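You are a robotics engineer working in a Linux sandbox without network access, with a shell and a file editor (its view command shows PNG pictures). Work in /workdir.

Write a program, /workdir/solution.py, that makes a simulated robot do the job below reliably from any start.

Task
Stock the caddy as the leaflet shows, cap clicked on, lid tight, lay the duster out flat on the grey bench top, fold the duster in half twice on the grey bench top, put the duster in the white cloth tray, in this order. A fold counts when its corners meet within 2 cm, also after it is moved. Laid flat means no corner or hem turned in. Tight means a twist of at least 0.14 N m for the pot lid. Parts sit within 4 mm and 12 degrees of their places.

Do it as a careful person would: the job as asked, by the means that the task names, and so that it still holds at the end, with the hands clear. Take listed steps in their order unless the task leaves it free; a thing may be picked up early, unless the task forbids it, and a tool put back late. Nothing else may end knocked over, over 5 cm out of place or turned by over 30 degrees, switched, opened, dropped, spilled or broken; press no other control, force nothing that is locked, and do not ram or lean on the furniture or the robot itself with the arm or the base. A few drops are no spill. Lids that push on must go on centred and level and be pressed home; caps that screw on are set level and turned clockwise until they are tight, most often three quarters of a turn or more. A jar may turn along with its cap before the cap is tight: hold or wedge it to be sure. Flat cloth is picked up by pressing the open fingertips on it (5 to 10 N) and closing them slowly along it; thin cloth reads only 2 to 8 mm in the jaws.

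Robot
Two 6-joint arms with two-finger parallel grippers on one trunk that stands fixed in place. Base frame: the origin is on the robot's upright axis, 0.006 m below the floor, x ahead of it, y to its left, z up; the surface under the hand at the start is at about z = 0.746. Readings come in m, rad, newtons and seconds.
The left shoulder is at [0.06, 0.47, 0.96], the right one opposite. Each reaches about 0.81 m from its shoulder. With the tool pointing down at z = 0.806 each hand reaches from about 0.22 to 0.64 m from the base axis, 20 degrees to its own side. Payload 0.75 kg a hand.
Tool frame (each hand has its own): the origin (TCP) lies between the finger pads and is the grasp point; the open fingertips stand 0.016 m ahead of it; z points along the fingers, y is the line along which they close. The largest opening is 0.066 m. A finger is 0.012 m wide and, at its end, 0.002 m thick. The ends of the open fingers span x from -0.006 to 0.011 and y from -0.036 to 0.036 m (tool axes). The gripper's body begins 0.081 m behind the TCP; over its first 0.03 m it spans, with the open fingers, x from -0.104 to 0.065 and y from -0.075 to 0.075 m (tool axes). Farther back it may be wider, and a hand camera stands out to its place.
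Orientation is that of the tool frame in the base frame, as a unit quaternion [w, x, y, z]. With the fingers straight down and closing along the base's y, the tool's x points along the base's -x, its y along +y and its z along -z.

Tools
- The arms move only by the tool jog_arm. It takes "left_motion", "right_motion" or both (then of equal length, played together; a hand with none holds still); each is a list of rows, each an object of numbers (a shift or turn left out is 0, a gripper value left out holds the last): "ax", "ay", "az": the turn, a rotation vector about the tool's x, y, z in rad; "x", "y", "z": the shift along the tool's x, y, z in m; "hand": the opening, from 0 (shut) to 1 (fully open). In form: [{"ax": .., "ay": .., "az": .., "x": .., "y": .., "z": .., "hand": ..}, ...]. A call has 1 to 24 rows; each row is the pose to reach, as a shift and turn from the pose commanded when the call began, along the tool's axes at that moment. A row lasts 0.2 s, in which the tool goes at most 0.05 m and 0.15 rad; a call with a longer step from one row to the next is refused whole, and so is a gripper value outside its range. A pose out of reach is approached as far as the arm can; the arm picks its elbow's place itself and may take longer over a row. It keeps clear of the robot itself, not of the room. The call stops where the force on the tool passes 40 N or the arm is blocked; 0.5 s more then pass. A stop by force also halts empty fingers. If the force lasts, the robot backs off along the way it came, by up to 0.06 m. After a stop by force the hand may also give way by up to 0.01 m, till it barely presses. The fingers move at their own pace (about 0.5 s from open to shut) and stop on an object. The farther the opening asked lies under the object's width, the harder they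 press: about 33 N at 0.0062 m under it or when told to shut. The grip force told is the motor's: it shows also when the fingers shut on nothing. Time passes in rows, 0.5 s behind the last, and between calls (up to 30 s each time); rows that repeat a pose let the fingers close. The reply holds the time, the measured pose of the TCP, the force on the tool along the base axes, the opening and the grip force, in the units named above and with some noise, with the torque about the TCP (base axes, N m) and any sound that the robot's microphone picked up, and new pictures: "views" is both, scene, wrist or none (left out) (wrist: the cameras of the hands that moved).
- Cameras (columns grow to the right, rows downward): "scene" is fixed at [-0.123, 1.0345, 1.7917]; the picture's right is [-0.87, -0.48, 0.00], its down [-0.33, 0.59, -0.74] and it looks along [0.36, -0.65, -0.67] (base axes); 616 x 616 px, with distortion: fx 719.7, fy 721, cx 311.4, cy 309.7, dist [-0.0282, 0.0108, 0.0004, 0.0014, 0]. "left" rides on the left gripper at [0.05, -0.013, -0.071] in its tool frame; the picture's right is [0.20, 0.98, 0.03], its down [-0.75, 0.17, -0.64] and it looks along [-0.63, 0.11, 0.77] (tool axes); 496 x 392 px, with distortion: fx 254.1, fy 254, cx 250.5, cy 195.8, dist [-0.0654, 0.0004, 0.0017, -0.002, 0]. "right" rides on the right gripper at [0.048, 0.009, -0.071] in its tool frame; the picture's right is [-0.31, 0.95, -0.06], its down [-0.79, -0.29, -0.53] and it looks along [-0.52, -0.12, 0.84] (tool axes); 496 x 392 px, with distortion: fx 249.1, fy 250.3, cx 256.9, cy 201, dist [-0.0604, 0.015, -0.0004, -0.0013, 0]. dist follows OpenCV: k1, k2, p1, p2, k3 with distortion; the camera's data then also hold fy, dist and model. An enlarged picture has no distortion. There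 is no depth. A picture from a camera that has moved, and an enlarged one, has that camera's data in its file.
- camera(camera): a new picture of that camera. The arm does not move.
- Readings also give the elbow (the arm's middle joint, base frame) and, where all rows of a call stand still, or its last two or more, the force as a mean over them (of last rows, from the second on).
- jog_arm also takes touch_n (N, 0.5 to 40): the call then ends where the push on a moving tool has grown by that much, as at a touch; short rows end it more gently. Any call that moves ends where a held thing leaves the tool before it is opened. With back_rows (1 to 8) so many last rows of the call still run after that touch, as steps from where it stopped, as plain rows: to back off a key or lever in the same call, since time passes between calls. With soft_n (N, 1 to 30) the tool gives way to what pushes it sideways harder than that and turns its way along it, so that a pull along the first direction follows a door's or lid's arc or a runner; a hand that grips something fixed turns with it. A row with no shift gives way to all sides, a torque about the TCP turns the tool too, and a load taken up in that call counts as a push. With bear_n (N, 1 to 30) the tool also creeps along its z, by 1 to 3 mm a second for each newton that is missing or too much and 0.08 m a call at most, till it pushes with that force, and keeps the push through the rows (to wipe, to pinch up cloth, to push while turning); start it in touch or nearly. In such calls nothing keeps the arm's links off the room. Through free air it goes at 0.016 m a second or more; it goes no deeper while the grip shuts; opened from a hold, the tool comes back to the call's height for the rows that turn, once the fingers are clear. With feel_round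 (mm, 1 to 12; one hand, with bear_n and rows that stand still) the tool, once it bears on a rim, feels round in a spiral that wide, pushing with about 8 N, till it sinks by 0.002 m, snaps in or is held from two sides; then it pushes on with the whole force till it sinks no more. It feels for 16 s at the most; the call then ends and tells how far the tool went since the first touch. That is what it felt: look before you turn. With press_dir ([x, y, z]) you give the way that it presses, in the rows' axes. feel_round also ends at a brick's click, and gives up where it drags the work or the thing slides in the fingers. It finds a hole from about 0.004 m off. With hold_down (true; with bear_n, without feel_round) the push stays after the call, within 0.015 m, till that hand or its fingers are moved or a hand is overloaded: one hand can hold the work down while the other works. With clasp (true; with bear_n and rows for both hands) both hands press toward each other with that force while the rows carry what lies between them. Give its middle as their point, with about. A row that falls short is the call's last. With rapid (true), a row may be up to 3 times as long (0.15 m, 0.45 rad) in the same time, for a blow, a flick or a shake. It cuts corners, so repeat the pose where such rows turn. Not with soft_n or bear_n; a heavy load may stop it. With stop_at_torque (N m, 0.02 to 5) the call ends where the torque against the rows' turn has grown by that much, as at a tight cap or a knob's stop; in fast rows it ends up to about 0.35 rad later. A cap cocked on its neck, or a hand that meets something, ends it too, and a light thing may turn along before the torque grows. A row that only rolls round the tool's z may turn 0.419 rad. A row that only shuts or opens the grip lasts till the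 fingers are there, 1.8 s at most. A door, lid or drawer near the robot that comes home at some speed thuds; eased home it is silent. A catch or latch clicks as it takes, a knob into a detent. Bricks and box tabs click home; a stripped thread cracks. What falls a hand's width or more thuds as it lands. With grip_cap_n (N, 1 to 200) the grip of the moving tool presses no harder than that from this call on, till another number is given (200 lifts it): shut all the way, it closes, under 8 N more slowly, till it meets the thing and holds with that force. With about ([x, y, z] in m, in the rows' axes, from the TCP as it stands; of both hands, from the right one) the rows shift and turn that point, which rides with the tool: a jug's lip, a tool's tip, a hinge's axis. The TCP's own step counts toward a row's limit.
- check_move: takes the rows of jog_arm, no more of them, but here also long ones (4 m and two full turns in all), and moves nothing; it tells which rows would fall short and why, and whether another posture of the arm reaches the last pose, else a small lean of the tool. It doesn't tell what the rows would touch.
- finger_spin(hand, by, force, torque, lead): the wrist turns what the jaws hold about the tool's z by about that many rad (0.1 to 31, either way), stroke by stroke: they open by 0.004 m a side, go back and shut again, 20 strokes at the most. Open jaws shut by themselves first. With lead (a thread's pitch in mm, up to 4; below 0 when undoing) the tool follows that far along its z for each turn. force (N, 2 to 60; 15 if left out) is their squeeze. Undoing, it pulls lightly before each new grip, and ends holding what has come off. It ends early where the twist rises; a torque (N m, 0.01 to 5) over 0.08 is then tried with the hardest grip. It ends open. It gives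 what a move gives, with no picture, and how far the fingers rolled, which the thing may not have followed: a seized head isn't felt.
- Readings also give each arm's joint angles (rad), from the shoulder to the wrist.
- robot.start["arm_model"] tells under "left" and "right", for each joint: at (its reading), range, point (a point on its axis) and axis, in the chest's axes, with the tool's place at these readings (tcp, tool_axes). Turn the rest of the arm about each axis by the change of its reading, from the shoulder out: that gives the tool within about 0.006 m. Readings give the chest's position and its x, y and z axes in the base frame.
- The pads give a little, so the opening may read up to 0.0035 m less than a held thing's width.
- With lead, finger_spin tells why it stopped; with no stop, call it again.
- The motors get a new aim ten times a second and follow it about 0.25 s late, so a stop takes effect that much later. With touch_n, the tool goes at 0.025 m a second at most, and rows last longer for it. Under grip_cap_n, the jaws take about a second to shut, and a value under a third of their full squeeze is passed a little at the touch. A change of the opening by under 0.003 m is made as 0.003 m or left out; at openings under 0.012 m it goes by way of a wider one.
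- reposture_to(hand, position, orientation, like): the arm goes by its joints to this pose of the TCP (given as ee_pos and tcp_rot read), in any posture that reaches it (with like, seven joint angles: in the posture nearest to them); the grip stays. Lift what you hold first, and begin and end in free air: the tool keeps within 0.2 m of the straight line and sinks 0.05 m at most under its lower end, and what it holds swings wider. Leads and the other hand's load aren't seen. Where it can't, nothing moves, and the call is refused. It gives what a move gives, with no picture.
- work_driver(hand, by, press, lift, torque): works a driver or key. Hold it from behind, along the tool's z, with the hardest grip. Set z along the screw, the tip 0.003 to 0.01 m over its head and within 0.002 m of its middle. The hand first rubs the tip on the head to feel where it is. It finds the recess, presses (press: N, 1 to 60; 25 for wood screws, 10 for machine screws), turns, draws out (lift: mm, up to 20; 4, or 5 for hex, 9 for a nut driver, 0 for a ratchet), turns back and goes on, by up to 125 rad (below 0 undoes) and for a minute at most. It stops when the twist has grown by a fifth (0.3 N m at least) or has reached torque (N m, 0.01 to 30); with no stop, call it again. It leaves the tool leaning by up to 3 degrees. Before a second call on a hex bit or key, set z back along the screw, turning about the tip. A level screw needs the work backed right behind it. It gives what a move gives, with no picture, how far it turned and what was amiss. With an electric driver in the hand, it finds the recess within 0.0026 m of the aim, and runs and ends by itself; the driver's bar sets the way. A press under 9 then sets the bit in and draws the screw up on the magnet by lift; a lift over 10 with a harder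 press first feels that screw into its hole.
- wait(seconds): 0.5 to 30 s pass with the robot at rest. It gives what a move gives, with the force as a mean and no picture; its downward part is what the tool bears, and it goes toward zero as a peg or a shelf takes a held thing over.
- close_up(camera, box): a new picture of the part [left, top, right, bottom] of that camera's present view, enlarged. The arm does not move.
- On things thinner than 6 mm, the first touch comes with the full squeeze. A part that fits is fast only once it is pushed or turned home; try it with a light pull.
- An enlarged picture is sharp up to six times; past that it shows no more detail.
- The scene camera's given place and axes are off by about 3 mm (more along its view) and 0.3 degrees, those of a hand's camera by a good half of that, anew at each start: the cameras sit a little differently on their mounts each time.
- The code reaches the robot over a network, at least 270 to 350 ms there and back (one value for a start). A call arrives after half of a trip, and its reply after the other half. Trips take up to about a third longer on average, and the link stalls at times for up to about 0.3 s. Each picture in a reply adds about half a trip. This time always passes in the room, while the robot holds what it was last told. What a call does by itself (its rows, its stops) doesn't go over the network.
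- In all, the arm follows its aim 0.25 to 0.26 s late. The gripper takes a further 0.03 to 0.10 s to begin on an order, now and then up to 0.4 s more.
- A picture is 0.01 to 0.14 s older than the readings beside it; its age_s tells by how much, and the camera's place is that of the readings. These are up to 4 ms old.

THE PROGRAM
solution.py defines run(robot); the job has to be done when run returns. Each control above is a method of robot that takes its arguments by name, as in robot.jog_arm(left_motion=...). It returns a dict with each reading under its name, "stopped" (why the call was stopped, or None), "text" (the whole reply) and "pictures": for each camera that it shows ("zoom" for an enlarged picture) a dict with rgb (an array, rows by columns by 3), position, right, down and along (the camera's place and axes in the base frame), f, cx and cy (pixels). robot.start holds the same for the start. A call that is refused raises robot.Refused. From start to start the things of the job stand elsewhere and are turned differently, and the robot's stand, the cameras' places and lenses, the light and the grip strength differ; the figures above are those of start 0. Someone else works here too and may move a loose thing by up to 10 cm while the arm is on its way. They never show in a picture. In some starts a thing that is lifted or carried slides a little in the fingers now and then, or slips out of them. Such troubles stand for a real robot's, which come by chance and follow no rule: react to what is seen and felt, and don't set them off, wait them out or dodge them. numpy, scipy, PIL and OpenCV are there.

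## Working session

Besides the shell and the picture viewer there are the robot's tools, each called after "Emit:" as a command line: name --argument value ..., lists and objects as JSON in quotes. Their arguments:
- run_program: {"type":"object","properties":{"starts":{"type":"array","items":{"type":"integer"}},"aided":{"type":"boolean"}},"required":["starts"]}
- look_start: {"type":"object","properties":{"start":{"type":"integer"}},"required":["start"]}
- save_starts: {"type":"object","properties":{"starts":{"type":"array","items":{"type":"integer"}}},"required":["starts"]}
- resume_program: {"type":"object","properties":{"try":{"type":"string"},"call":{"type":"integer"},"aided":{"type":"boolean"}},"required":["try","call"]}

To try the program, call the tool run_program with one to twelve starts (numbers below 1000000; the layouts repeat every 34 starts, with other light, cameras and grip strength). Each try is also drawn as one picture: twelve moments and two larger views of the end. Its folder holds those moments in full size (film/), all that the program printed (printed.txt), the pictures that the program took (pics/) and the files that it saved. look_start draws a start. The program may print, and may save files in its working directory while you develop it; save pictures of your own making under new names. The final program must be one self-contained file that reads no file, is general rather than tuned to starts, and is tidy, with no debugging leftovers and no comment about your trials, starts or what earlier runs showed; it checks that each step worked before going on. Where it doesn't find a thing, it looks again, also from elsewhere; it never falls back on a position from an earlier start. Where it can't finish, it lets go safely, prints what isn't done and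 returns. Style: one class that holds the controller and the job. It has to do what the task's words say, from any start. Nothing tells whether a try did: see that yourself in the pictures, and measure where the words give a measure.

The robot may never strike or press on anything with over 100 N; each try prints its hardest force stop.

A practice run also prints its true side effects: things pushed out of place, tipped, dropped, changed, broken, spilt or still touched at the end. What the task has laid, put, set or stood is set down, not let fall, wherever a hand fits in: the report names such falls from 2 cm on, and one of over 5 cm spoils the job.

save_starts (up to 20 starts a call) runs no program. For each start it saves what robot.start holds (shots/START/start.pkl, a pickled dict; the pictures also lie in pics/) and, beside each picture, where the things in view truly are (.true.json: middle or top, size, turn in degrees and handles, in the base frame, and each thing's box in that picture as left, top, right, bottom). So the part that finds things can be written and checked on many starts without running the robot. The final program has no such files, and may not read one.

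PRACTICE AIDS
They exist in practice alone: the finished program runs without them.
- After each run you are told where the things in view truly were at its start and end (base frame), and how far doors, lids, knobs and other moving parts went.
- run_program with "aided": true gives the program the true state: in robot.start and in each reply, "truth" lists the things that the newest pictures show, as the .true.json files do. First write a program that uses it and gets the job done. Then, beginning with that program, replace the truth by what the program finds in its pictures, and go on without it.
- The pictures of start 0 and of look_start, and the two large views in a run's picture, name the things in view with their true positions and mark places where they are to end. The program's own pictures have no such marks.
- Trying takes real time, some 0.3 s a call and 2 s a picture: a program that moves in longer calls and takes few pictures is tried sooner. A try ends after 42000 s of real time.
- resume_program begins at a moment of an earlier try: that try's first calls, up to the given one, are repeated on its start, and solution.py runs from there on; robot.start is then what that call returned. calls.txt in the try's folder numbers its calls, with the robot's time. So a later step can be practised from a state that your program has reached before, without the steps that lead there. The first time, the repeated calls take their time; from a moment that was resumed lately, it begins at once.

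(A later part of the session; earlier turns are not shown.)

Emit:
run_program --starts '[114,115,116,117,118,119,120,121,122,123,124,125]' --aided true

```text
start 114: the program ran to its end; ended at 156 s after 93 calls; force stops 0; side effects: none; picture: runs/127_start114/film.png
truly, at the start (base frame, m): care caddy middle [0.499, 0.303, 0.748], turned 55.0 degrees; spray can middle [0.323, 0.358, 0.784], turned 67.0 degrees; grease pot middle [0.311, 0.212, 0.759], turned -149.0 degrees; oil bottle middle [0.294, 0.286, 0.783], turned 75.0 degrees; wire brush middle [0.341, -0.337, 0.752], turned -56.0 degrees; brass rod middle [0.371, -0.328, 0.751], turned 121.0 degrees; polishing stone middle [0.278, -0.336, 0.748], turned 32.0 degrees; can cap middle [0.337, 0.155, 0.747], turned -18.0 degrees; pot lid middle [0.283, -0.064, 0.739], turned 3.0 degrees; duster middle [0.477, -0.029, 0.752], its own corners [[0.377, 0.009, 0.739], [0.415, -0.102, 0.734], [0.537, 0.01, 0.734], [0.463, 0.074, 0.734]], 27% lying open; grey bench top top [0.583, -0.016, 0.733], turned -89.0 degrees; white cloth tray top [0.547, -0.368, 0.737], turned -109.0 degrees; tool rest middle [0.35, -0.306, 0.739], turned -58.0 degrees
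truly, at the end (base frame, m): care caddy middle [0.499, 0.303, 0.748], turned 55.0 degrees; spray can middle [0.323, 0.358, 0.784], turned 67.0 degrees; grease pot middle [0.311, 0.212, 0.759], turned -149.0 degrees; oil bottle middle [0.294, 0.286, 0.783], turned 75.0 degrees; wire brush middle [0.341, -0.337, 0.752], turned -56.0 degrees; brass rod middle [0.371, -0.328, 0.751], turned 121.0 degrees; polishing stone middle [0.278, -0.336, 0.748], turned 32.0 degrees; can cap middle [0.337, 0.155, 0.747], turned -18.0 degrees; pot lid middle [0.283, -0.064, 0.739], turned 3.0 degrees; duster middle [0.477, -0.029, 0.752], its own corners [[0.377, 0.009, 0.739], [0.415, -0.102, 0.734], [0.537, 0.01, 0.734], [0.463, 0.074, 0.734]], 27% lying open; grey bench top top [0.583, -0.016, 0.733], turned -89.0 degrees; white cloth tray top [0.547, -0.368, 0.737], turned -109.0 degrees; tool rest middle [0.35, -0.306, 0.739], turned -58.0 degrees; cloth tray middle [0.547, -0.368, 0.746], turned -109.0 degrees
Stopped: Can't get local object 'experiment.<locals>.q'. Not done: find the things; put the can in its place; put the oil in its place; put the pot in its place; put the cap in its place; put the lid in its place; tighten the lid; put the brush in its place; put the rod in its place; put the stone in its place; make room for the duster; lay out and fold the duster; put the duster in the tray; put the caddy back.

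start 115: the program ran to its end; ended at 115 s after 68 calls; force stops 0; side effects: none; picture: runs/127_start115/film.png
truly, at the start (base frame, m): care caddy middle [0.551, 0.35, 0.745], turned 61.0 degrees; spray can middle [0.476, 0.218, 0.781], turned -122.0 degrees; grease pot middle [0.386, 0.15, 0.756], turned -18.0 degrees; oil bottle middle [0.383, 0.405, 0.78], turned 91.0 degrees; wire brush middle [0.359, -0.245, 0.75], turned -82.0 degrees; brass rod middle [0.317, -0.271, 0.748], turned -68.0 degrees; polishing stone middle [0.272, -0.269, 0.748], turned -66.0 degrees; can cap middle [0.342, 0.239, 0.744], turned -101.0 degrees; pot lid middle [0.398, 0.273, 0.736], turned -120.0 degrees; duster middle [0.513, -0.03, 0.75], its own corners [[0.444, 0.041, 0.731], [0.422, -0.066, 0.731], [0.574, -0.034, 0.731], [0.577, 0.074, 0.731]], 26% lying open; white cloth tray top [0.537, -0.273, 0.734], turned -77.0 degrees; tool rest middle [0.329, -0.279, 0.736], turned -82.0 degrees; cloth tray middle [0.537, -0.273, 0.743], turned -77.0 degrees
truly, at the end (base frame, m): care caddy middle [0.551, 0.35, 0.745], turned 61.0 degrees; spray can middle [0.476, 0.218, 0.781], turned -122.0 degrees; grease pot middle [0.386, 0.15, 0.756], turned -18.0 degrees; oil bottle middle [0.383, 0.405, 0.78], turned 91.0 degrees; wire brush middle [0.359, -0.245, 0.75], turned -82.0 degrees; brass rod middle [0.317, -0.271, 0.748], turned -68.0 degrees; polishing stone middle [0.272, -0.269, 0.748], turned -66.0 degrees; can cap middle [0.342, 0.239, 0.744], turned -101.0 degrees; pot lid middle [0.398, 0.273, 0.736], turned -120.0 degrees; duster middle [0.513, -0.03, 0.75], its own corners [[0.444, 0.041, 0.731], [0.422, -0.066, 0.731], [0.574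, -0.034, 0.731], [0.577, 0.074, 0.731]], 26% lying open; grey bench top top [0.563, 0.019, 0.73], turned -92.0 degrees; white cloth tray top [0.537, -0.273, 0.734], turned -77.0 degrees
Stopped: Can't get local object 'experiment.<locals>.q'. Not done: find the things; put the can in its place; put the oil in its place; put the pot in its place; put the cap in its place; put the lid in its place; tighten the lid; put the brush in its place; put the rod in its place; put the stone in its place; make room for the duster; lay out and fold the duster; put the duster in the tray; put the caddy back.

start 116: the program ran to its end; ended at 121 s after 73 calls; force stops 0; side effects: none; picture: runs/127_start116/film.png
truly, at the start (base frame, m): care caddy middle [0.581, 0.273, 0.761], turned -97.0 degrees; spray can middle [0.356, 0.102, 0.796], turned -79.0 degrees; grease pot middle [0.338, -0.071, 0.772], turned 130.0 degrees; oil bottle middle [0.474, 0.053, 0.796], turned -22.0 degrees; wire brush middle [0.389, -0.425, 0.765], turned -35.0 degrees; brass rod middle [0.346, -0.43, 0.764], turned 9.0 degrees; polishing stone middle [0.288, -0.43, 0.752], turned 7.0 degrees; can cap middle [0.611, 0.073, 0.759], turned 124.0 degrees; pot lid middle [0.312, 0.173, 0.752], turned -107.0 degrees; duster middle [0.503, -0.111, 0.765], its own corners [[0.41, -0.066, 0.747], [0.437, -0.172, 0.76], [0.566, -0.103, 0.747], [0.547, 0.01, 0.754]], 24% lying open; grey bench top top [0.6, -0.11, 0.746], turned -89.0 degrees; white cloth tray top [0.623, -0.374, 0.75], turned -116.0 degrees; tool rest middle [0.37, -0.411, 0.752], turned -35.0 degrees; cloth tray middle [0.623, -0.374, 0.758], turned -116.0 degrees
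truly, at the end (base frame, m): care caddy middle [0.581, 0.273, 0.761], turned -97.0 degrees; spray can middle [0.356, 0.102, 0.796], turned -79.0 degrees; grease pot middle [0.338, -0.071, 0.772], turned 130.0 degrees; oil bottle middle [0.474, 0.053, 0.796], turned -22.0 degrees; wire brush middle [0.389, -0.425, 0.765], turned -35.0 degrees; brass rod middle [0.346, -0.43, 0.764], turned 9.0 degrees; polishing stone middle [0.288, -0.43, 0.752], turned 7.0 degrees; can cap middle [0.611, 0.073, 0.759], turned 124.0 degrees; pot lid middle [0.312, 0.173, 0.752], turned -107.0 degrees; duster middle [0.503, -0.111, 0.765], its own corners [[0.41, -0.066, 0.747], [0.437, -0.172, 0.76], [0.566, -0.103, 0.747], [0.547, 0.01, 0.754]], 24% lying open; grey bench top top [0.6, -0.11, 0.746], turned -89.0 degrees; white cloth tray top [0.623, -0.374, 0.75], turned -116.0 degrees; cloth tray middle [0.623, -0.374, 0.758], turned -116.0 degrees; tool rest middle [0.37, -0.411, 0.752], turned -35.0 degrees
Stopped: Can't get local object 'experiment.<locals>.q'. Not done: find the things; put the can in its place; put the oil in its place; put the pot in its place; put the cap in its place; put the lid in its place; tighten the lid; put the brush in its place; put the rod in its place; put the stone in its place; make room for the duster; lay out and fold the duster; put the duster in the tray; put the caddy back.

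start 117: the program ran to its end; ended at 90 s after 62 calls; force stops 0; side effects: none; picture: runs/127_start117/film.png
truly, at the start (base frame, m): care caddy middle [0.642, 0.257, 0.756], turned -103.0 degrees; spray can middle [0.347, -0.102, 0.792], turned -150.0 degrees; grease pot middle [0.572, 0.125, 0.767], turned -113.0 degrees; oil bottle middle [0.55, 0.414, 0.791], turned 157.0 degrees; wire brush middle [0.317, -0.426, 0.76], turned 135.0 degrees; brass rod middle [0.422, -0.409, 0.759], turned 136.0 degrees; polishing stone middle [0.372, -0.419, 0.759], turned 161.0 degrees; can cap middle [0.41, 0.219, 0.755], turned 9.0 degrees; pot lid middle [0.45, 0.11, 0.747], turned -49.0 degrees; duster middle [0.561, -0.129, 0.758], its own corners [[0.488, -0.042, 0.742], [0.457, -0.16, 0.742], [0.616, -0.148, 0.742], [0.622, -0.029, 0.742]], 30% lying open; grey bench top top [0.622, -0.092, 0.741], turned -91.0 degrees; white cloth tray top [0.633, -0.419, 0.745], turned -135.0 degrees; tool rest middle [0.382, -0.415, 0.747], turned -61.0 degrees; cloth tray middle [0.633, -0.419, 0.754], turned -135.0 degrees
truly, at the end (base frame, m): care caddy middle [0.642, 0.257, 0.756], turned -103.0 degrees; spray can middle [0.347, -0.102, 0.792], turned -150.0 degrees; grease pot middle [0.572, 0.125, 0.767], turned -113.0 degrees; oil bottle middle [0.55, 0.414, 0.791], turned 157.0 degrees; wire brush middle [0.317, -0.426, 0.76], turned 135.0 degrees; brass rod middle [0.422, -0.409, 0.759], turned 136.0 degrees; polishing stone middle [0.372, -0.419, 0.759], turned 161.0 degrees; can cap middle [0.41, 0.219, 0.755], turned 9.0 degrees; pot lid middle [0.45, 0.11, 0.747], turned -49.0 degrees; duster middle [0.561, -0.129, 0.758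], its own corners [[0.488, -0.042, 0.742], [0.457, -0.16, 0.742], [0.616, -0.148, 0.742], [0.622, -0.029, 0.742]], 30% lying open; grey bench top top [0.622, -0.092, 0.741], turned -91.0 degrees; white cloth tray top [0.633, -0.419, 0.745], turned -135.0 degrees; tool rest middle [0.382, -0.415, 0.747], turned -61.0 degrees; cloth tray middle [0.633, -0.419, 0.754], turned -135.0 degrees
Stopped: Can't get local object 'experiment.<locals>.q'. Not done: find the things; put the can in its place; put the oil in its place; put the pot in its place; put the cap in its place; put the lid in its place; tighten the lid; put the brush in its place; put the rod in its place; put the stone in its place; make room for the duster; lay out and fold the duster; put the duster in the tray; put the caddy back.

start 118: the program ran to its end; ended at 104 s after 63 calls; force stops 0; side effects: none; picture: runs/127_start118/film.png
truly, at the start (base frame, m): care caddy middle [0.611, 0.265, 0.751], turned -85.0 degrees; spray can middle [0.369, 0.165, 0.786], turned -49.0 degrees; grease pot middle [0.324, 0.369, 0.762], turned -95.0 degrees; oil bottle middle [0.648, 0.015, 0.786], turned -157.0 degrees; wire brush middle [0.375, -0.389, 0.755], turned 75.0 degrees; brass rod middle [0.33, -0.384, 0.754], turned 86.0 degrees; polishing stone middle [0.286, -0.372, 0.742], turned 17.0 degrees; can cap middle [0.451, 0.19, 0.749], turned 90.0 degrees; pot lid middle [0.369, -0.041, 0.742], turned 7.0 degrees; duster middle [0.521, -0.077, 0.754], its own corners [[0.454, -0.002, 0.737], [0.435, -0.113, 0.748], [0.572, -0.096, 0.737], [0.566, 0.034, 0.737]], 30% lying open; grey bench top top [0.604, -0.064, 0.736], turned -93.0 degrees; white cloth tray top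 [0.648, -0.294, 0.74], turned -120.0 degrees; tool rest middle [0.386, -0.355, 0.742], turned -94.0 degrees; cloth tray middle [0.648, -0.294, 0.748], turned -120.0 degrees
truly, at the end (base frame, m): care caddy middle [0.611, 0.265, 0.751], turned -85.0 degrees; spray can middle [0.369, 0.165, 0.786], turned -49.0 degrees; grease pot middle [0.324, 0.369, 0.762], turned -95.0 degrees; oil bottle middle [0.648, 0.015, 0.786], turned -157.0 degrees; wire brush middle [0.375, -0.389, 0.755], turned 75.0 degrees; brass rod middle [0.33, -0.384, 0.754], turned 86.0 degrees; polishing stone middle [0.286, -0.372, 0.742], turned 17.0 degrees; can cap middle [0.451, 0.19, 0.749], turned 90.0 degrees; pot lid middle [0.369, -0.041, 0.742], turned 7.0 degrees; duster middle [0.521, -0.077, 0.754], its own corners [[0.454, -0.002, 0.737], [0.435, -0.113, 0.748], [0.572, -0.096, 0.737], [0.566, 0.034, 0.737]], 30% lying open; grey bench top top [0.604, -0.064, 0.736], turned -93.0 degrees; white cloth tray top [0.648, -0.294, 0.74], turned -120.0 degrees; tool rest middle [0.386, -0.355, 0.742], turned -94.0 degrees; cloth tray middle [0.648, -0.294, 0.748], turned -120.0 degrees
Stopped: Can't get local object 'experiment.<locals>.q'. Not done: find the things; put the can in its place; put the oil in its place; put the pot in its place; put the cap in its place; put the lid in its place; tighten the lid; put the brush in its place; put the rod in its place; put the stone in its place; make room for the duster; lay out and fold the duster; put the duster in the tray; put the caddy back.

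start 119: the program ran to its end; ended at 102 s after 62 calls; force stops 0; side effects: none; picture: runs/127_start119/film.png
truly, at the start (base frame, m): care caddy middle [0.447, 0.422, 0.755], turned -176.0 degrees; spray can middle [0.344, 0.3, 0.791], turned -62.0 degrees; grease pot middle [0.417, 0.064, 0.766], turned -90.0 degrees; oil bottle middle [0.582, 0.212, 0.79], turned -16.0 degrees; wire brush middle [0.379, -0.407, 0.753], turned -100.0 degrees; brass rod middle [0.337, -0.397, 0.756], turned -137.0 degrees; polishing stone middle [0.29, -0.384, 0.752], turned -136.0 degrees; can cap middle [0.518, 0.177, 0.754], turned -3.0 degrees; pot lid middle [0.34, -0.014, 0.747], turned 128.0 degrees; duster middle [0.508, -0.099, 0.759], its own corners [[0.42, -0.053, 0.741], [0.438, -0.171, 0.741], [0.585, -0.078, 0.741], [0.544, 0.025, 0.741]], 28% lying open; grey bench top top [0.559, -0.054, 0.74], turned -87.0 degrees; white cloth tray top [0.609, -0.384, 0.744], turned -95.0 degrees; tool rest middle [0.337, -0.455, 0.746], turned -137.0 degrees; cloth tray middle [0.609, -0.384, 0.753], turned -95.0 degrees
truly, at the end (base frame, m): care caddy middle [0.447, 0.422, 0.755], turned -176.0 degrees; spray can middle [0.344, 0.3, 0.791], turned -62.0 degrees; grease pot middle [0.417, 0.064, 0.766], turned -90.0 degrees; oil bottle middle [0.582, 0.212, 0.79], turned -16.0 degrees; wire brush middle [0.379, -0.407, 0.753], turned -100.0 degrees; brass rod middle [0.337, -0.397, 0.756], turned -137.0 degrees; polishing stone middle [0.29, -0.384, 0.752], turned -136.0 degrees; can cap middle [0.518, 0.177, 0.754], turned -3.0 degrees; pot lid middle [0.34, -0.014, 0.747], turned 128.0 degrees; duster middle [0.508, -0.099, 0.759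], its own corners [[0.42, -0.053, 0.741], [0.438, -0.171, 0.741], [0.585, -0.078, 0.741], [0.544, 0.025, 0.741]], 28% lying open; grey bench top top [0.559, -0.054, 0.74], turned -87.0 degrees; white cloth tray top [0.609, -0.384, 0.744], turned -95.0 degrees; cloth tray middle [0.609, -0.384, 0.753], turned -95.0 degrees; tool rest middle [0.337, -0.455, 0.746], turned -137.0 degrees
Stopped: Can't get local object 'experiment.<locals>.q'. Not done: find the things; put the can in its place; put the oil in its place; put the pot in its place; put the cap in its place; put the lid in its place; tighten the lid; put the brush in its place; put the rod in its place; put the stone in its place; make room for the duster; lay out and fold the duster; put the duster in the tray; put the caddy back.

start 120: the program ran to its end; ended at 94 s after 61 calls; force stops 0; side effects: none; picture: runs/127_start120/film.png
truly, at the start (base frame, m): care caddy middle [0.677, 0.264, 0.75], turned -112.0 degrees; spray can middle [0.394, 0.281, 0.786], turned -112.0 degrees; grease pot middle [0.512, 0.337, 0.761], turned -109.0 degrees; oil bottle middle [0.427, 0.118, 0.785], turned -106.0 degrees; wire brush middle [0.401, -0.224, 0.755], turned -82.0 degrees; brass rod middle [0.358, -0.212, 0.75], turned -82.0 degrees; polishing stone middle [0.315, -0.198, 0.741], turned -170.0 degrees; can cap middle [0.623, 0.112, 0.748], turned -90.0 degrees; pot lid middle [0.408, 0.374, 0.741], turned -120.0 degrees; duster middle [0.557, -0.104, 0.753], its own corners [[0.514, -0.011, 0.738], [0.455, -0.128, 0.736], [0.632, -0.146, 0.736], [0.649, -0.021, 0.745]], 29% lying open; grey bench top top [0.625, -0.054, 0.735], turned -97.0 degrees; white cloth tray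 top [0.636, -0.376, 0.739], turned -92.0 degrees; tool rest middle [0.399, -0.255, 0.741], turned -82.0 degrees
truly, at the end (base frame, m): care caddy middle [0.677, 0.264, 0.75], turned -112.0 degrees; spray can middle [0.394, 0.281, 0.786], turned -112.0 degrees; grease pot middle [0.512, 0.337, 0.761], turned -109.0 degrees; oil bottle middle [0.427, 0.118, 0.785], turned -106.0 degrees; wire brush middle [0.401, -0.224, 0.755], turned -82.0 degrees; brass rod middle [0.358, -0.212, 0.75], turned -82.0 degrees; polishing stone middle [0.315, -0.198, 0.741], turned -170.0 degrees; can cap middle [0.623, 0.112, 0.748], turned -90.0 degrees; pot lid middle [0.408, 0.374, 0.741], turned -120.0 degrees; duster middle [0.557, -0.104, 0.753], its own corners [[0.514, -0.011, 0.738], [0.455, -0.128, 0.736], [0.632, -0.146, 0.736], [0.649, -0.021, 0.745]], 29% lying open; grey bench top top [0.625, -0.054, 0.735], turned -97.0 degrees; white cloth tray top [0.636, -0.376, 0.739], turned -92.0 degrees; tool rest middle [0.399, -0.255, 0.741], turned -82.0 degrees; cloth tray middle [0.636, -0.376, 0.747], turned -92.0 degrees
Stopped: Can't get local object 'experiment.<locals>.q'. Not done: find the things; put the can in its place; put the oil in its place; put the pot in its place; put the cap in its place; put the lid in its place; tighten the lid; put the brush in its place; put the rod in its place; put the stone in its place; make room for the duster; lay out and fold the duster; put the duster in the tray; put the caddy back.

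start 121: the program ran to its end; ended at 101 s after 63 calls; force stops 0; side effects: none; picture: runs/127_start121/film.png
truly, at the start (base frame, m): care caddy middle [0.589, 0.094, 0.748], turned -71.0 degrees; spray can middle [0.309, 0.016, 0.784], turned -45.0 degrees; grease pot middle [0.347, 0.114, 0.759], turned -128.0 degrees; oil bottle middle [0.587, 0.293, 0.784], turned 111.0 degrees; wire brush middle [0.413, -0.585, 0.752], turned 33.0 degrees; brass rod middle [0.37, -0.572, 0.751], turned 29.0 degrees; polishing stone middle [0.328, -0.553, 0.739], turned 72.0 degrees; can cap middle [0.455, 0.025, 0.747], turned 164.0 degrees; pot lid middle [0.359, -0.205, 0.74], turned 118.0 degrees; duster middle [0.56, -0.191, 0.75], its own corners [[0.476, -0.132, 0.734], [0.478, -0.251, 0.747], [0.642, -0.196, 0.734], [0.591, -0.071, 0.734]], 29% lying open; white cloth tray top [0.607, -0.569, 0.737], turned -88.0 degrees; tool rest middle [0.406, -0.574, 0.739], turned -147.0 degrees
truly, at the end (base frame, m): care caddy middle [0.589, 0.094, 0.748], turned -71.0 degrees; spray can middle [0.309, 0.016, 0.784], turned -45.0 degrees; grease pot middle [0.347, 0.114, 0.759], turned -128.0 degrees; oil bottle middle [0.587, 0.293, 0.784], turned 111.0 degrees; wire brush middle [0.413, -0.585, 0.752], turned 33.0 degrees; brass rod middle [0.37, -0.572, 0.751], turned 29.0 degrees; polishing stone middle [0.328, -0.553, 0.739], turned 72.0 degrees; can cap middle [0.455, 0.025, 0.747], turned 164.0 degrees; pot lid middle [0.359, -0.205, 0.74], turned 118.0 degrees; duster middle [0.56, -0.191, 0.75], its own corners [[0.476, -0.132, 0.734], [0.478, -0.251, 0.747], [0.642, -0.196, 0.734], [0.591, -0.071, 0.734]], 29% lying open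; grey bench top top [0.604, -0.215, 0.734], turned -87.0 degrees; white cloth tray top [0.607, -0.569, 0.737], turned -88.0 degrees
Stopped: Can't get local object 'experiment.<locals>.q'. Not done: find the things; put the can in its place; put the oil in its place; put the pot in its place; put the cap in its place; put the lid in its place; tighten the lid; put the brush in its place; put the rod in its place; put the stone in its place; make room for the duster; lay out and fold the duster; put the duster in the tray; put the caddy back.

start 122: the program ran to its end; ended at 94 s after 66 calls; force stops 0; side effects: none; picture: runs/127_start122/film.png
truly, at the start (base frame, m): care caddy middle [0.508, 0.262, 0.746], turned -123.0 degrees; spray can middle [0.629, 0.23, 0.781], turned -117.0 degrees; grease pot middle [0.327, 0.198, 0.757], turned -87.0 degrees; oil bottle middle [0.321, 0.143, 0.781], turned 127.0 degrees; wire brush middle [0.334, -0.314, 0.75], turned 174.0 degrees; brass rod middle [0.299, -0.276, 0.749], turned -101.0 degrees; polishing stone middle [0.239, -0.285, 0.749], turned -114.0 degrees; can cap middle [0.458, 0.459, 0.744], turned 17.0 degrees; pot lid middle [0.321, 0.057, 0.737], turned 5.0 degrees; duster middle [0.487, 0.05, 0.75], its own corners [[0.432, 0.123, 0.732], [0.39, 0.024, 0.734], [0.551, 0.036, 0.732], [0.546, 0.152, 0.732]], 25% lying open; grey bench top top [0.546, -0.006, 0.731], turned -94.0 degrees; white cloth tray top [0.491, -0.284, 0.735], turned -98.0 degrees; tool rest middle [0.284, -0.287, 0.737], turned -94.0 degrees; cloth tray middle [0.491, -0.284, 0.743], turned -98.0 degrees
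truly, at the end (base frame, m): care caddy middle [0.508, 0.262, 0.746], turned -123.0 degrees; spray can middle [0.629, 0.23, 0.781], turned -117.0 degrees; grease pot middle [0.327, 0.198, 0.757], turned -87.0 degrees; oil bottle middle [0.321, 0.143, 0.781], turned 127.0 degrees; wire brush middle [0.334, -0.314, 0.75], turned 174.0 degrees; brass rod middle [0.299, -0.276, 0.749], turned -101.0 degrees; polishing stone middle [0.239, -0.285, 0.749], turned -114.0 degrees; can cap middle [0.458, 0.459, 0.744], turned 17.0 degrees; pot lid middle [0.321, 0.057, 0.737], turned 5.0 degrees; duster middle [0.487, 0.05, 0.75], its own corners [[0.432, 0.123, 0.732], [0.39, 0.024, 0.734], [0.551, 0.036, 0.732], [0.546, 0.152, 0.732]], 25% lying open; grey bench top top [0.546, -0.006, 0.731], turned -94.0 degrees; white cloth tray top [0.491, -0.284, 0.735], turned -98.0 degrees; cloth tray middle [0.491, -0.284, 0.743], turned -98.0 degrees; tool rest middle [0.284, -0.287, 0.737], turned -94.0 degrees
Stopped: Can't get local object 'experiment.<locals>.q'. Not done: find the things; put the can in its place; put the oil in its place; put the pot in its place; put the cap in its place; put the lid in its place; tighten the lid; put the brush in its place; put the rod in its place; put the stone in its place; make room for the duster; lay out and fold the duster; put the duster in the tray; put the caddy back.

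start 123: the program ran to its end; ended at 107 s after 65 calls; force stops 0; side effects: none; picture: runs/127_start123/film.png
truly, at the start (base frame, m): care caddy middle [0.56, 0.385, 0.752], turned -98.0 degrees; spray can middle [0.382, 0.346, 0.788], turned 91.0 degrees; grease pot middle [0.314, 0.355, 0.763], turned -69.0 degrees; oil bottle middle [0.236, 0.391, 0.787], turned 23.0 degrees; wire brush middle [0.392, -0.29, 0.756], turned 83.0 degrees; brass rod middle [0.349, -0.305, 0.755], turned 93.0 degrees; polishing stone middle [0.313, -0.332, 0.743], turned 56.0 degrees; can cap middle [0.609, 0.088, 0.751], turned 149.0 degrees; pot lid middle [0.353, 0.182, 0.743], turned -23.0 degrees; duster middle [0.488, -0.105, 0.755], its own corners [[0.413, -0.051, 0.738], [0.409, -0.159, 0.738], [0.565, -0.084, 0.739], [0.543, 0.011, 0.743]], 27% lying open; grey bench top top [0.576, -0.066, 0.737], turned -85.0 degrees; white cloth tray top [0.587, -0.381, 0.741], turned -64.0 degrees; tool rest middle [0.381, -0.273, 0.743], turned -64.0 degrees
truly, at the end (base frame, m): care caddy middle [0.56, 0.385, 0.752], turned -98.0 degrees; spray can middle [0.382, 0.346, 0.788], turned 91.0 degrees; grease pot middle [0.314, 0.355, 0.763], turned -69.0 degrees; oil bottle middle [0.236, 0.391, 0.787], turned 23.0 degrees; wire brush middle [0.392, -0.29, 0.756], turned 83.0 degrees; brass rod middle [0.349, -0.305, 0.755], turned 93.0 degrees; polishing stone middle [0.313, -0.332, 0.743], turned 56.0 degrees; can cap middle [0.609, 0.088, 0.751], turned 149.0 degrees; pot lid middle [0.353, 0.182, 0.743], turned -23.0 degrees; duster middle [0.488, -0.105, 0.755], its own corners [[0.413, -0.051, 0.738], [0.409, -0.159, 0.738], [0.565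, -0.084, 0.739], [0.543, 0.011, 0.743]], 27% lying open; grey bench top top [0.576, -0.066, 0.737], turned -85.0 degrees; white cloth tray top [0.587, -0.381, 0.741], turned -64.0 degrees
Stopped: Can't get local object 'experiment.<locals>.q'. Not done: find the things; put the can in its place; put the oil in its place; put the pot in its place; put the cap in its place; put the lid in its place; tighten the lid; put the brush in its place; put the rod in its place; put the stone in its place; make room for the duster; lay out and fold the duster; put the duster in the tray; put the caddy back.

start 124: the program ran to its end; ended at 103 s after 63 calls; force stops 0; side effects: none; picture: runs/127_start124/film.png
truly, at the start (base frame, m): care caddy middle [0.505, 0.306, 0.75], turned 93.0 degrees; spray can middle [0.618, 0.246, 0.786], turned 106.0 degrees; grease pot middle [0.342, -0.081, 0.761], turned 151.0 degrees; oil bottle middle [0.51, 0.104, 0.785], turned -16.0 degrees; wire brush middle [0.384, -0.322, 0.751], turned -144.0 degrees; brass rod middle [0.34, -0.308, 0.753], turned -173.0 degrees; polishing stone middle [0.299, -0.288, 0.749], turned -144.0 degrees; can cap middle [0.379, 0.06, 0.748], turned -57.0 degrees; pot lid middle [0.298, 0.304, 0.741], turned -84.0 degrees; duster middle [0.526, -0.083, 0.754], its own corners [[0.414, -0.05, 0.743], [0.45, -0.151, 0.737], [0.617, -0.073, 0.736], [0.55, 0.045, 0.737]], 28% lying open; grey bench top top [0.573, -0.041, 0.735], turned -88.0 degrees; white cloth tray top [0.651, -0.277, 0.739], turned -120.0 degrees; tool rest middle [0.333, -0.334, 0.741], turned -144.0 degrees
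truly, at the end (base frame, m): care caddy middle [0.505, 0.306, 0.75], turned 93.0 degrees; spray can middle [0.618, 0.246, 0.786], turned 106.0 degrees; grease pot middle [0.342, -0.081, 0.761], turned 151.0 degrees; oil bottle middle [0.51, 0.104, 0.785], turned -16.0 degrees; wire brush middle [0.384, -0.322, 0.751], turned -144.0 degrees; brass rod middle [0.34, -0.308, 0.753], turned -173.0 degrees; polishing stone middle [0.299, -0.288, 0.749], turned -144.0 degrees; can cap middle [0.379, 0.06, 0.748], turned -57.0 degrees; pot lid middle [0.298, 0.304, 0.741], turned -84.0 degrees; duster middle [0.526, -0.083, 0.754], its own corners [[0.414, -0.05, 0.743], [0.45, -0.151, 0.737], [0.617, -0.073, 0.736], [0.55, 0.045, 0.737]], 28% lying open; grey bench top top [0.573, -0.041, 0.735], turned -88.0 degrees; white cloth tray top [0.651, -0.277, 0.739], turned -120.0 degrees; tool rest middle [0.333, -0.334, 0.741], turned -144.0 degrees; cloth tray middle [0.651, -0.277, 0.747], turned -120.0 degrees
Stopped: Can't get local object 'experiment.<locals>.q'. Not done: find the things; put the can in its place; put the oil in its place; put the pot in its place; put the cap in its place; put the lid in its place; tighten the lid; put the brush in its place; put the rod in its place; put the stone in its place; make room for the duster; lay out and fold the duster; put the duster in the tray; put the caddy back.

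start 125: the program ran to its end; ended at 107 s after 65 calls; force stops 0; side effects: none; picture: runs/127_start125/film.png
truly, at the start (base frame, m): care caddy middle [0.552, 0.241, 0.747], turned -105.0 degrees; spray can middle [0.53, 0.072, 0.782], turned 171.0 degrees; grease pot middle [0.322, 0.303, 0.758], turned -160.0 degrees; oil bottle middle [0.297, 0.017, 0.782], turned -89.0 degrees; wire brush middle [0.43, -0.414, 0.745], turned 42.0 degrees; brass rod middle [0.384, -0.414, 0.748], turned 42.0 degrees; polishing stone middle [0.332, -0.41, 0.738], turned 6.0 degrees; can cap middle [0.396, 0.013, 0.745], turned -72.0 degrees; pot lid middle [0.513, 0.389, 0.738], turned -11.0 degrees; duster middle [0.537, -0.112, 0.749], its own corners [[0.459, -0.037, 0.732], [0.445, -0.153, 0.735], [0.617, -0.122, 0.732], [0.621, -0.012, 0.738]], 27% lying open; grey bench top top [0.601, -0.057, 0.732], turned -84.0 degrees; white cloth tray top [0.704, -0.385, 0.736], turned -73.0 degrees; tool rest middle [0.373, -0.343, 0.738], turned -138.0 degrees; cloth tray middle [0.704, -0.385, 0.744], turned -73.0 degrees
truly, at the end (base frame, m): care caddy middle [0.552, 0.241, 0.747], turned -105.0 degrees; spray can middle [0.53, 0.072, 0.782], turned 171.0 degrees; grease pot middle [0.322, 0.303, 0.758], turned -160.0 degrees; oil bottle middle [0.297, 0.017, 0.782], turned -89.0 degrees; wire brush middle [0.43, -0.414, 0.745], turned 42.0 degrees; brass rod middle [0.384, -0.414, 0.748], turned 42.0 degrees; polishing stone middle [0.332, -0.41, 0.738], turned 6.0 degrees; can cap middle [0.396, 0.013, 0.745], turned -72.0 degrees; pot lid middle [0.513, 0.389, 0.738], turned -11.0 degrees; duster middle [0.537, -0.112, 0.749],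 its own corners [[0.459, -0.037, 0.732], [0.445, -0.153, 0.735], [0.617, -0.122, 0.732], [0.621, -0.012, 0.738]], 27% lying open; grey bench top top [0.601, -0.057, 0.732], turned -84.0 degrees; white cloth tray top [0.704, -0.385, 0.736], turned -73.0 degrees; leaflet middle [0.796, 0.181, 0.864], turned -88.0 degrees
Stopped: Can't get local object 'experiment.<locals>.q'. Not done: find the things; put the can in its place; put the oil in its place; put the pot in its place; put the cap in its place; put the lid in its place; tighten the lid; put the brush in its place; put the rod in its place; put the stone in its place; make room for the duster; lay out and fold the duster; put the duster in the tray; put the caddy back.
```

```bash
cd /workdir && cat dev/harness.py && cat build.py && cat src/90_job.py
```

```text
import pickle, time, os, traceback
np.set_printoptions(suppress=True, linewidth=220, precision=2)
TRUE = dict(caddy='care caddy', can='spray can', pot='grease pot', oil='oil bottle', brush='wire brush', rod='brass rod', stone='polishing stone', cap='can cap', lid='pot lid', duster='duster', tray='white cloth tray', rest='tool rest', bench='grey bench top', leaflet='leaflet')
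V = {}
class Dev(Job):
    def __init__(self, robot, state=None):
        self.log = []; self.n = 0; self.truth = {t['name']: t for t in robot.start.get('truth', [])}; self.t0 = time.time()
        if state is None: Job.__init__(self, robot)
        else:
            self.__dict__.update(pickle.load(open(state, 'rb'))); self.robot = robot; self.now.update(robot.start); self.__dict__.setdefault('going', {h: np.zeros(6) for h in HANDS}); self.__dict__.setdefault('lost', {}); self.__dict__.setdefault('folds', 0); self.clicked = False; self.__dict__.setdefault('pulls', 0); self.__dict__.setdefault('ply', 0.0018); self.__dict__.setdefault('turned_over', False); self.__dict__.setdefault('hangs', 0); self.__dict__.setdefault('smoothed', []); self.__dict__.setdefault('random', np.random.default_rng(0)); self.stocker = 'left'; self.__dict__.setdefault('mishaps', 0); self.__dict__.setdefault('lid_turn', 0); self.__dict__.setdefault('caddy_home', self.place['caddy']); self.grey = {(c, z): self.grey.get((c, z), self.grey.get(c)).copy() for c in self.wide for z in (False, True)}
    def call(self, control, **k):
        t = time.time(); aim = {h: self.aim[h].copy() for h in HANDS}
        r = Job.call(self, control, **k); self.n += 1
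        self.truth.update({t['name']: t for t in r.get('truth', [])})
        e = dict(n=self.n, control=control, args=k, reply={a: b for a, b in r.items() if a != 'pictures'}, real=time.time() - t, aim=aim, tool={h: self.tool(h) for h in HANDS}, q=dict(self.q))
        if 'camera' in k: e['frame'] = self.camera_frame(k['camera']); e['grey'] = self.grey[k['camera'], control == 'close_up'].copy()
        self.log.append(e)
        extra = [l for l in r['text'].split('\n') if not l.startswith(('time', 'left_', 'right_', 'chest', 'left joints', 'right joints', 'stops so far', 'stopped in')) and 'stops so far' not in l and 'of its own' not in l and l.strip() not in ('', 'taken')]
        if extra or r['stopped']: self.note('   >>', control, r['stopped'], '|', ' / '.join(extra))
        return r
    def note(self, *a):
        with open('notes.txt', 'a') as f: print(f"[{self.n} {self.now.get('time')}]", *[round(float(x), 4) if isinstance(x, (float, np.floating)) else x for x in a], file=f)
    def mark(self, name):
        d = {k: v for k, v in self.__dict__.items() if k not in ('robot', 'log', 't0')}; d['now'] = {k: v for k, v in self.now.items() if k != 'pictures'}
        pickle.dump(d, open(f'state_{self.n}_{name}.pkl', 'wb')); self.note('MARK', name, 'real', round(time.time() - self.t0), 'cpu', round(time.process_time()))
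        V['looks'] = V.get('looks', 999) - (name == 'seen')
        if not V['looks']: raise KeyError('enough')
        if name == 'seen' and not self.folds and time.time() - self.t0 > V.get('limit', 1e9): raise KeyError('time')
    def true(self, name):
        t = self.truth.get(TRUE[name]) or self.truth.get('cloth tray' if name == 'tray' else '')
        return t
    def adopt_truth(self, names=('can','pot','oil','cap','lid','tray','rest','leaflet')):
        c = self.true('caddy'); self.off = self.place['caddy'][:3, 3] - (np.array(c['centre']) - [0, 0, .015])
        for n in names:
            t = self.truth.get('cloth tray') if n == 'tray' else self.true(n)
            if t is None: continue
            p = np.array(t['centre']) + self.off; p[2] = self.level; R = about_z(np.radians(t.get('yaw', 0)))
            if n == 'leaflet': p = p - R @ [0, .085, 0]
            self.place[n] = pose(R, p)
    def to_true(self):
        c = self.caddy0; return pose(about_z(np.radians(c[0]['yaw'])), np.array(c[0]['centre']) - [0, 0, .015]) @ inverse(c[1])
    def miss(self, name, frame):
        if not hasattr(self, 'caddy0'): self.caddy0 = (self.true('caddy'), self.place['caddy'])
        t = self.truth.get('cloth tray') if name == 'tray' else self.true(name)
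        if not t or not self.caddy0[0]: return ''
        c = np.array(t['centre']); mine = carry(self.to_true(), self.extent(name, frame).mean(0))
        return 'vs truth', ((mine - c) * 1000).round(1).tolist(), t.get('yaw'), t.get('tilt')
    def draw(self, view, outline, frame, tag):
        im = (view['image'] * 150).clip(0, 255).astype(np.uint8)[..., ::-1].copy()
        for o, f in zip(*((outline, frame) if isinstance(outline, list) else ([outline], [frame]))):
            for e in o(carry(inverse(f), view['eye'])):
                for p in project(view, carry(f, e[0])): cv2.circle(im, tuple(int(v) for v in np.clip(p, -9, 9999) + .5), 1, (255, 0, 255), -1)
        cv2.imwrite(f'fit_{self.n:03d}_{len(os.listdir(".")):03d}_{tag}.jpg', im)
    def cloth_note(self, views, rim, tag='cloth'):
        d = self.true('duster'); c = np.r_[(rim.min(0) + rim.max(0))[:2] / 2, self.level]; H = .26; cell = .0013
        g = level_grid(c, H, cell)[::-1, ::-1].transpose(1, 0, 2); ims = [sample(v['image'], project(v, g)) for v in views]; im = (np.where((g[..., 1:2] > c[1]), ims[0], ims[-1]) * 150).clip(0, 255).astype(np.uint8)[..., ::-1].copy()
        P = lambda p: (int((H - p[1] + c[1]) / cell + .5), int((H - p[0] + c[0]) / cell + .5))
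        for p in rim[::4]: im[min(P(p)[1], len(im) - 1), min(P(p)[0], len(im) - 1)] = (255, 0, 255)
        for t, b, a, s in rim_corners(rim): cv2.putText(im, f'{s:.1f}', P(t - .012 * (a + b)), 0, .35, (255, 255, 255))
        box = rim_box(rim); own = []
        if d:
            own = carry(inverse(self.to_true()), np.array(d['own_corners']))
            for i, p in enumerate(own): cv2.circle(im, P(p), 2, (255, 0, 0), -1); cv2.putText(im, str(i), P(p), 0, .4, (255, 0, 0))
            own = ((own - self.level * UP) * 1000).round().astype(int).tolist()
        cv2.putText(im, f'{os.getcwd()[-11:]} {self.n} {d and d.get("lies_open")}', (3, 14), 0, .45, (255, 255, 255))
        cv2.imwrite(f'fit_{self.n:03d}_{tag}.jpg', im)
        self.note(tag, 'area', round(ring_area(rim) / .0972, 3), 'sides', (length(np.roll(box, -1, 0) - box) * 1000).round(), 'dent', round(1000 * length(even_ring(box)[:, None] - rim).min(1).max()), '|', d and (d.get('lies_open'), round(1000 * (d['top_z'] - self.caddy0[0]['centre'][2] + .015))), own, own and d['lies_open'] < .6 and ('GAP', [int(length(np.array(own[a]) - own[b])) for a, b in ((0, 3), (1, 2), (0, 1), (2, 3), (0, 2), (1, 3))]) or '')
    def own(self):
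        d = self.true('duster')
        return d and ((carry(inverse(self.to_true()), np.array(d['own_corners'])) - self.level * UP) * 1000).round().astype(int).tolist()
    def in_tool(self, h):
        o = self.own()
        if o: p = carry(inverse(self.tips(h)), np.array(o) / 1000 + self.level * UP); return (p[length(p) < .08] * 1000).round().astype(int).tolist()
    def snap(self, tag, p, s=(.11, .11, .04)):
        if V.get('snap', 1): self.look('scene', p + box_corners(s)); self.note('   SNAP', tag, self.own(), [self.width(h) for h in HANDS], [int((self.tips(h)[2, 3] - self.level) * 1e3) for h in HANDS])
    def peek(self, h, *a):
        p, q = (carry(self.tool(k), hand_points(round(self.width(k), 3))) for k in HANDS)
        if V.get('snap', 1): self.look(h)
        self.note('   SNAP' if V.get('snap', 1) else '   peek', h, self.own(), self.width(h), round(length(p[:, None] - q).min() * 1000), self.force(h), *a)
    def done(self): pickle.dump(self.log, open('log.pkl', 'wb'))
def find_state(robot):
    import glob
    if not robot.start.get('time'): return None
    best = []
    for f in glob.glob('/workdir/runs/*/state_*.pkl'):
        if not any(k in f for k in globals().get('MARKS', ('stocked',))): continue
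        now = pickle.load(open(f, 'rb'))['now']
        best.append((abs(now['time'] - robot.start['time']) * .002 + sum(length(np.array(now[h + '_ee_pos']) - robot.start[h + '_ee_pos']) for h in HANDS), -os.path.getmtime(f), f))
    open('notes.txt', 'a').write(f'STATE {min(best)}\n')
    return min(best)[2]
def run(robot):
    job = Dev(robot, globals().get('STATE') or find_state(robot))
    try: experiment(job)
    except Exception: job.note(traceback.format_exc()); print(traceback.format_exc()[-200:])
    finally: job.done()
def next_variant():
    L = open('/workdir/tmp/queue.txt').read().strip().split('\n'); open('/workdir/tmp/queue.txt', 'w').write('\n'.join(L[1:] + L[:1]))
    open('notes.txt', 'a').write('VARIANT ' + L[0] + '\n'); return eval('dict(' + L[0] + ')')
def at_call(j, run, n):
    j.n = n
    for h in HANDS: j.q[h] = j.read_joints(h)
    j.aim = [e for e in pickle.load(open(f'/workdir/runs/{run}/log.pkl', 'rb')) if e['n'] == n + 1][0]['aim']
"""Join the source parts into solution.py; with an experiment file, add the development harness."""
import sys,glob,re
parts=''.join(open(f).read() for f in sorted(glob.glob('/workdir/src/[0-9]*.py')))
if len(sys.argv)>1:
    text=parts+'\n'+open('/workdir/dev/harness.py').read()
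    open('/workdir/dev/lib.py','w').write(text)
    if sys.argv[1]!='-': open('/workdir/solution.py','w').write(text+'\n'+open(sys.argv[1]).read())
else:
    open('/workdir/solution.py','w').write(''.join(l for l in parts.splitlines(True) if not l.rstrip().endswith('#D')))
def lint():
    import ast,glob,collections,builtins
    t=ast.parse(''.join(open(f).read() for f in sorted(glob.glob('/workdir/src/[0-9]*.py'))))
    cls=[n for n in t.body if isinstance(n,ast.ClassDef)][0];M={}
    for body in (t.body,cls.body):
        for k,c in collections.Counter(n.name for n in body if isinstance(n,ast.FunctionDef)).items():
            if c>1: print('DUPLICATE',k)
    M={n.name:n for n in cls.body if isinstance(n,ast.FunctionDef)}
    A=[n for n in ast.walk(cls) if isinstance(n,ast.Attribute) and isinstance(n.value,ast.Name) and n.value.id=='self']
    known=set(M)|{n.attr for n in A if isinstance(n.ctx,ast.Store)}|{'note','mark','snap','peek','true','draw','miss','own','cloth_note','n','to_true'}
    for k in {n.attr for n in A}-known: print('UNKNOWN',k)
    print('unused:',set(M)-{n.attr for n in A}-{'__init__'},{n.name for n in t.body if isinstance(n,ast.FunctionDef)}-{n.id for n in ast.walk(t) if isinstance(n,ast.Name)})
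    for c in ast.walk(cls):
        if isinstance(c,ast.Call) and c.func in A and c.func.attr in M and not any(isinstance(a,ast.Starred) for a in c.args):
            f=M[c.func.attr];n=len(f.args.args)-(not f.decorator_list)
            if (len(c.args)>n and not f.args.vararg) or len(c.args)+len(c.keywords)<n-len(f.args.defaults): print('ARGS',c.func.attr,c.lineno)
lint()

    # ------------------------------------------------------------ the job

    def recover(self):
        """After a mishap: note what the hands have lost, and raise them."""
        self.call("wait", seconds=1.0)
        if self.site is not None:
            self.shed_duster()
        for hand in HANDS:
            if self.held[hand] and not self.holds(hand, self.held[hand][0]):
                self.lost[self.held[hand][0]] = flat(self.load_pose(hand)[:3, 3]) + self.level * UP
                self.held[hand] = None
            if not self.held[hand]:
                self.set_jaws(hand, self.width(hand) + 0.012)
            tool = self.tool(hand)
            tips = carry(tool, TIPS)
            if tips[2] < self.level + 0.15:
                raised = self.within_reach(hand, tool[:3, :3], flat(tips) + (self.level + 0.17) * UP)
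                if self.tips(OTHER[hand])[2, 3] > self.level + 0.19:
                    self.make_room(hand, [self.posture(hand, raised)])
                self.slide(hand, raised)
        if "caddy" in self.lost:
            self.refind_caddy()
            del self.lost["caddy"]

    def achieve(self, step, tries):
        """Do a step, again if something goes wrong."""
        for self.mishaps in range(tries):
            try:
                if self.mishaps:
                    self.recover()
                return step()
            except (RuntimeError, self.robot.Refused) as error:
                self.note('FAILED', getattr(step, '__name__', None) or step.args, error)  #D
                trouble = error
        raise RuntimeError(trouble)

    def prepare(self):
        """Find the things and calibrate the arms."""
        self.find_caddy()
        self.find_bench()
        self.survey(STANDING, self.bench[:3, 3], 1)
        for hand in (OTHER[self.stocker], self.stocker):
            self.travel(OTHER[hand], self.resting_posture(OTHER[hand], away_from=self.caddy_corners() + 0.2 * UP))
            if not self.calibrate(hand):
                raise RuntimeError(f"the {hand} hand's camera doesn't see the caddy")
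        if self.refind_caddy() > 0.004:
            raise RuntimeError("the caddy was moved")
        missing = [name for name in STANDING if name not in self.place]
        if missing:
            self.survey(missing, self.place["caddy"][:3, 3] / 2 + self.bench[:3, 3] / 2 - 0.1 * EX, 8)

    def locate(self, name):
        """Find a thing whose place is not known."""
        near = self.lost.get(name, self.bench[:3, 3])
        if name in BARS:
            if name not in self.lost and "rest" not in self.place:
                self.locate("rest")
            near = self.lost.pop(name, None)
            self.find_bars([bar for bar in BARS if bar not in self.seated],
                           self.place["rest"][:3, 3] if near is None else near)
        else:
            self.survey([name], near, 9 + 5 * self.mishaps)
        if name not in self.place:
            raise RuntimeError(f"the {name} was not found")

    def stock(self, name):
        hand, helper = self.stocker, OTHER[self.stocker]
        for _ in range(8):
            if name in self.seated:
                return self.check_seat(name)
            if self.held[hand]:
                self.fit_in(hand)
            elif self.held[helper]:
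                (self.hand_over if name in BARS else self.put_aside)(helper)
            elif name in self.place:
                (self.fetch_bar if name in BARS else self.fetch)(name)
            else:
                self.locate(name)
        raise RuntimeError(f"the {name} is not in its place")

    def withdraw(self):
        """Set down what the hands still hold and take them clear of the work."""
        self.recover()
        for hand in HANDS:
            if self.held[hand]:
                self.put_aside(hand)
        self.park(np.vstack([self.extent(name) for name in self.place] or [self.level * UP]))

    def steps(self):
        """The job's steps in their order: what is to be done, the method for it and its number of tries."""
        yield "find the things", self.prepare, 4
        for name in SEATS:
            yield f"put the {name} in its place", functools.partial(self.stock, name), 14
            if name == "lid":
                yield "tighten the lid", self.tighten_lid, 4
        yield "make room for the duster", self.clear_site, 4
        yield "lay out and fold the duster", self.fold_duster, 12
        yield "put the duster in the tray", self.put_away, 5
        yield "put the caddy back", self.return_caddy, 2

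    def work(self):
        steps = list(self.steps())
        try:
            while steps:
                self.achieve(*steps[0][1:])
                self.mark({13: 'cal', 7: 'tight', 4: 'stocked', 3: 'site', 2: 'folded', 1: 'away', 0: 'end'}.get(len(steps) - 1, 'part'))  #D
                del steps[0]
        except Exception as error:
            self.note(traceback.format_exc())  #D
            print(f"Stopped: {error}. Not done: {'; '.join(step[0] for step in steps)}.")
        try:
            self.achieve(self.withdraw, 3)
        except RuntimeError as error:
            print(f"The hands are not clear: {error}.")


def run(robot):
    Job(robot).work()
```

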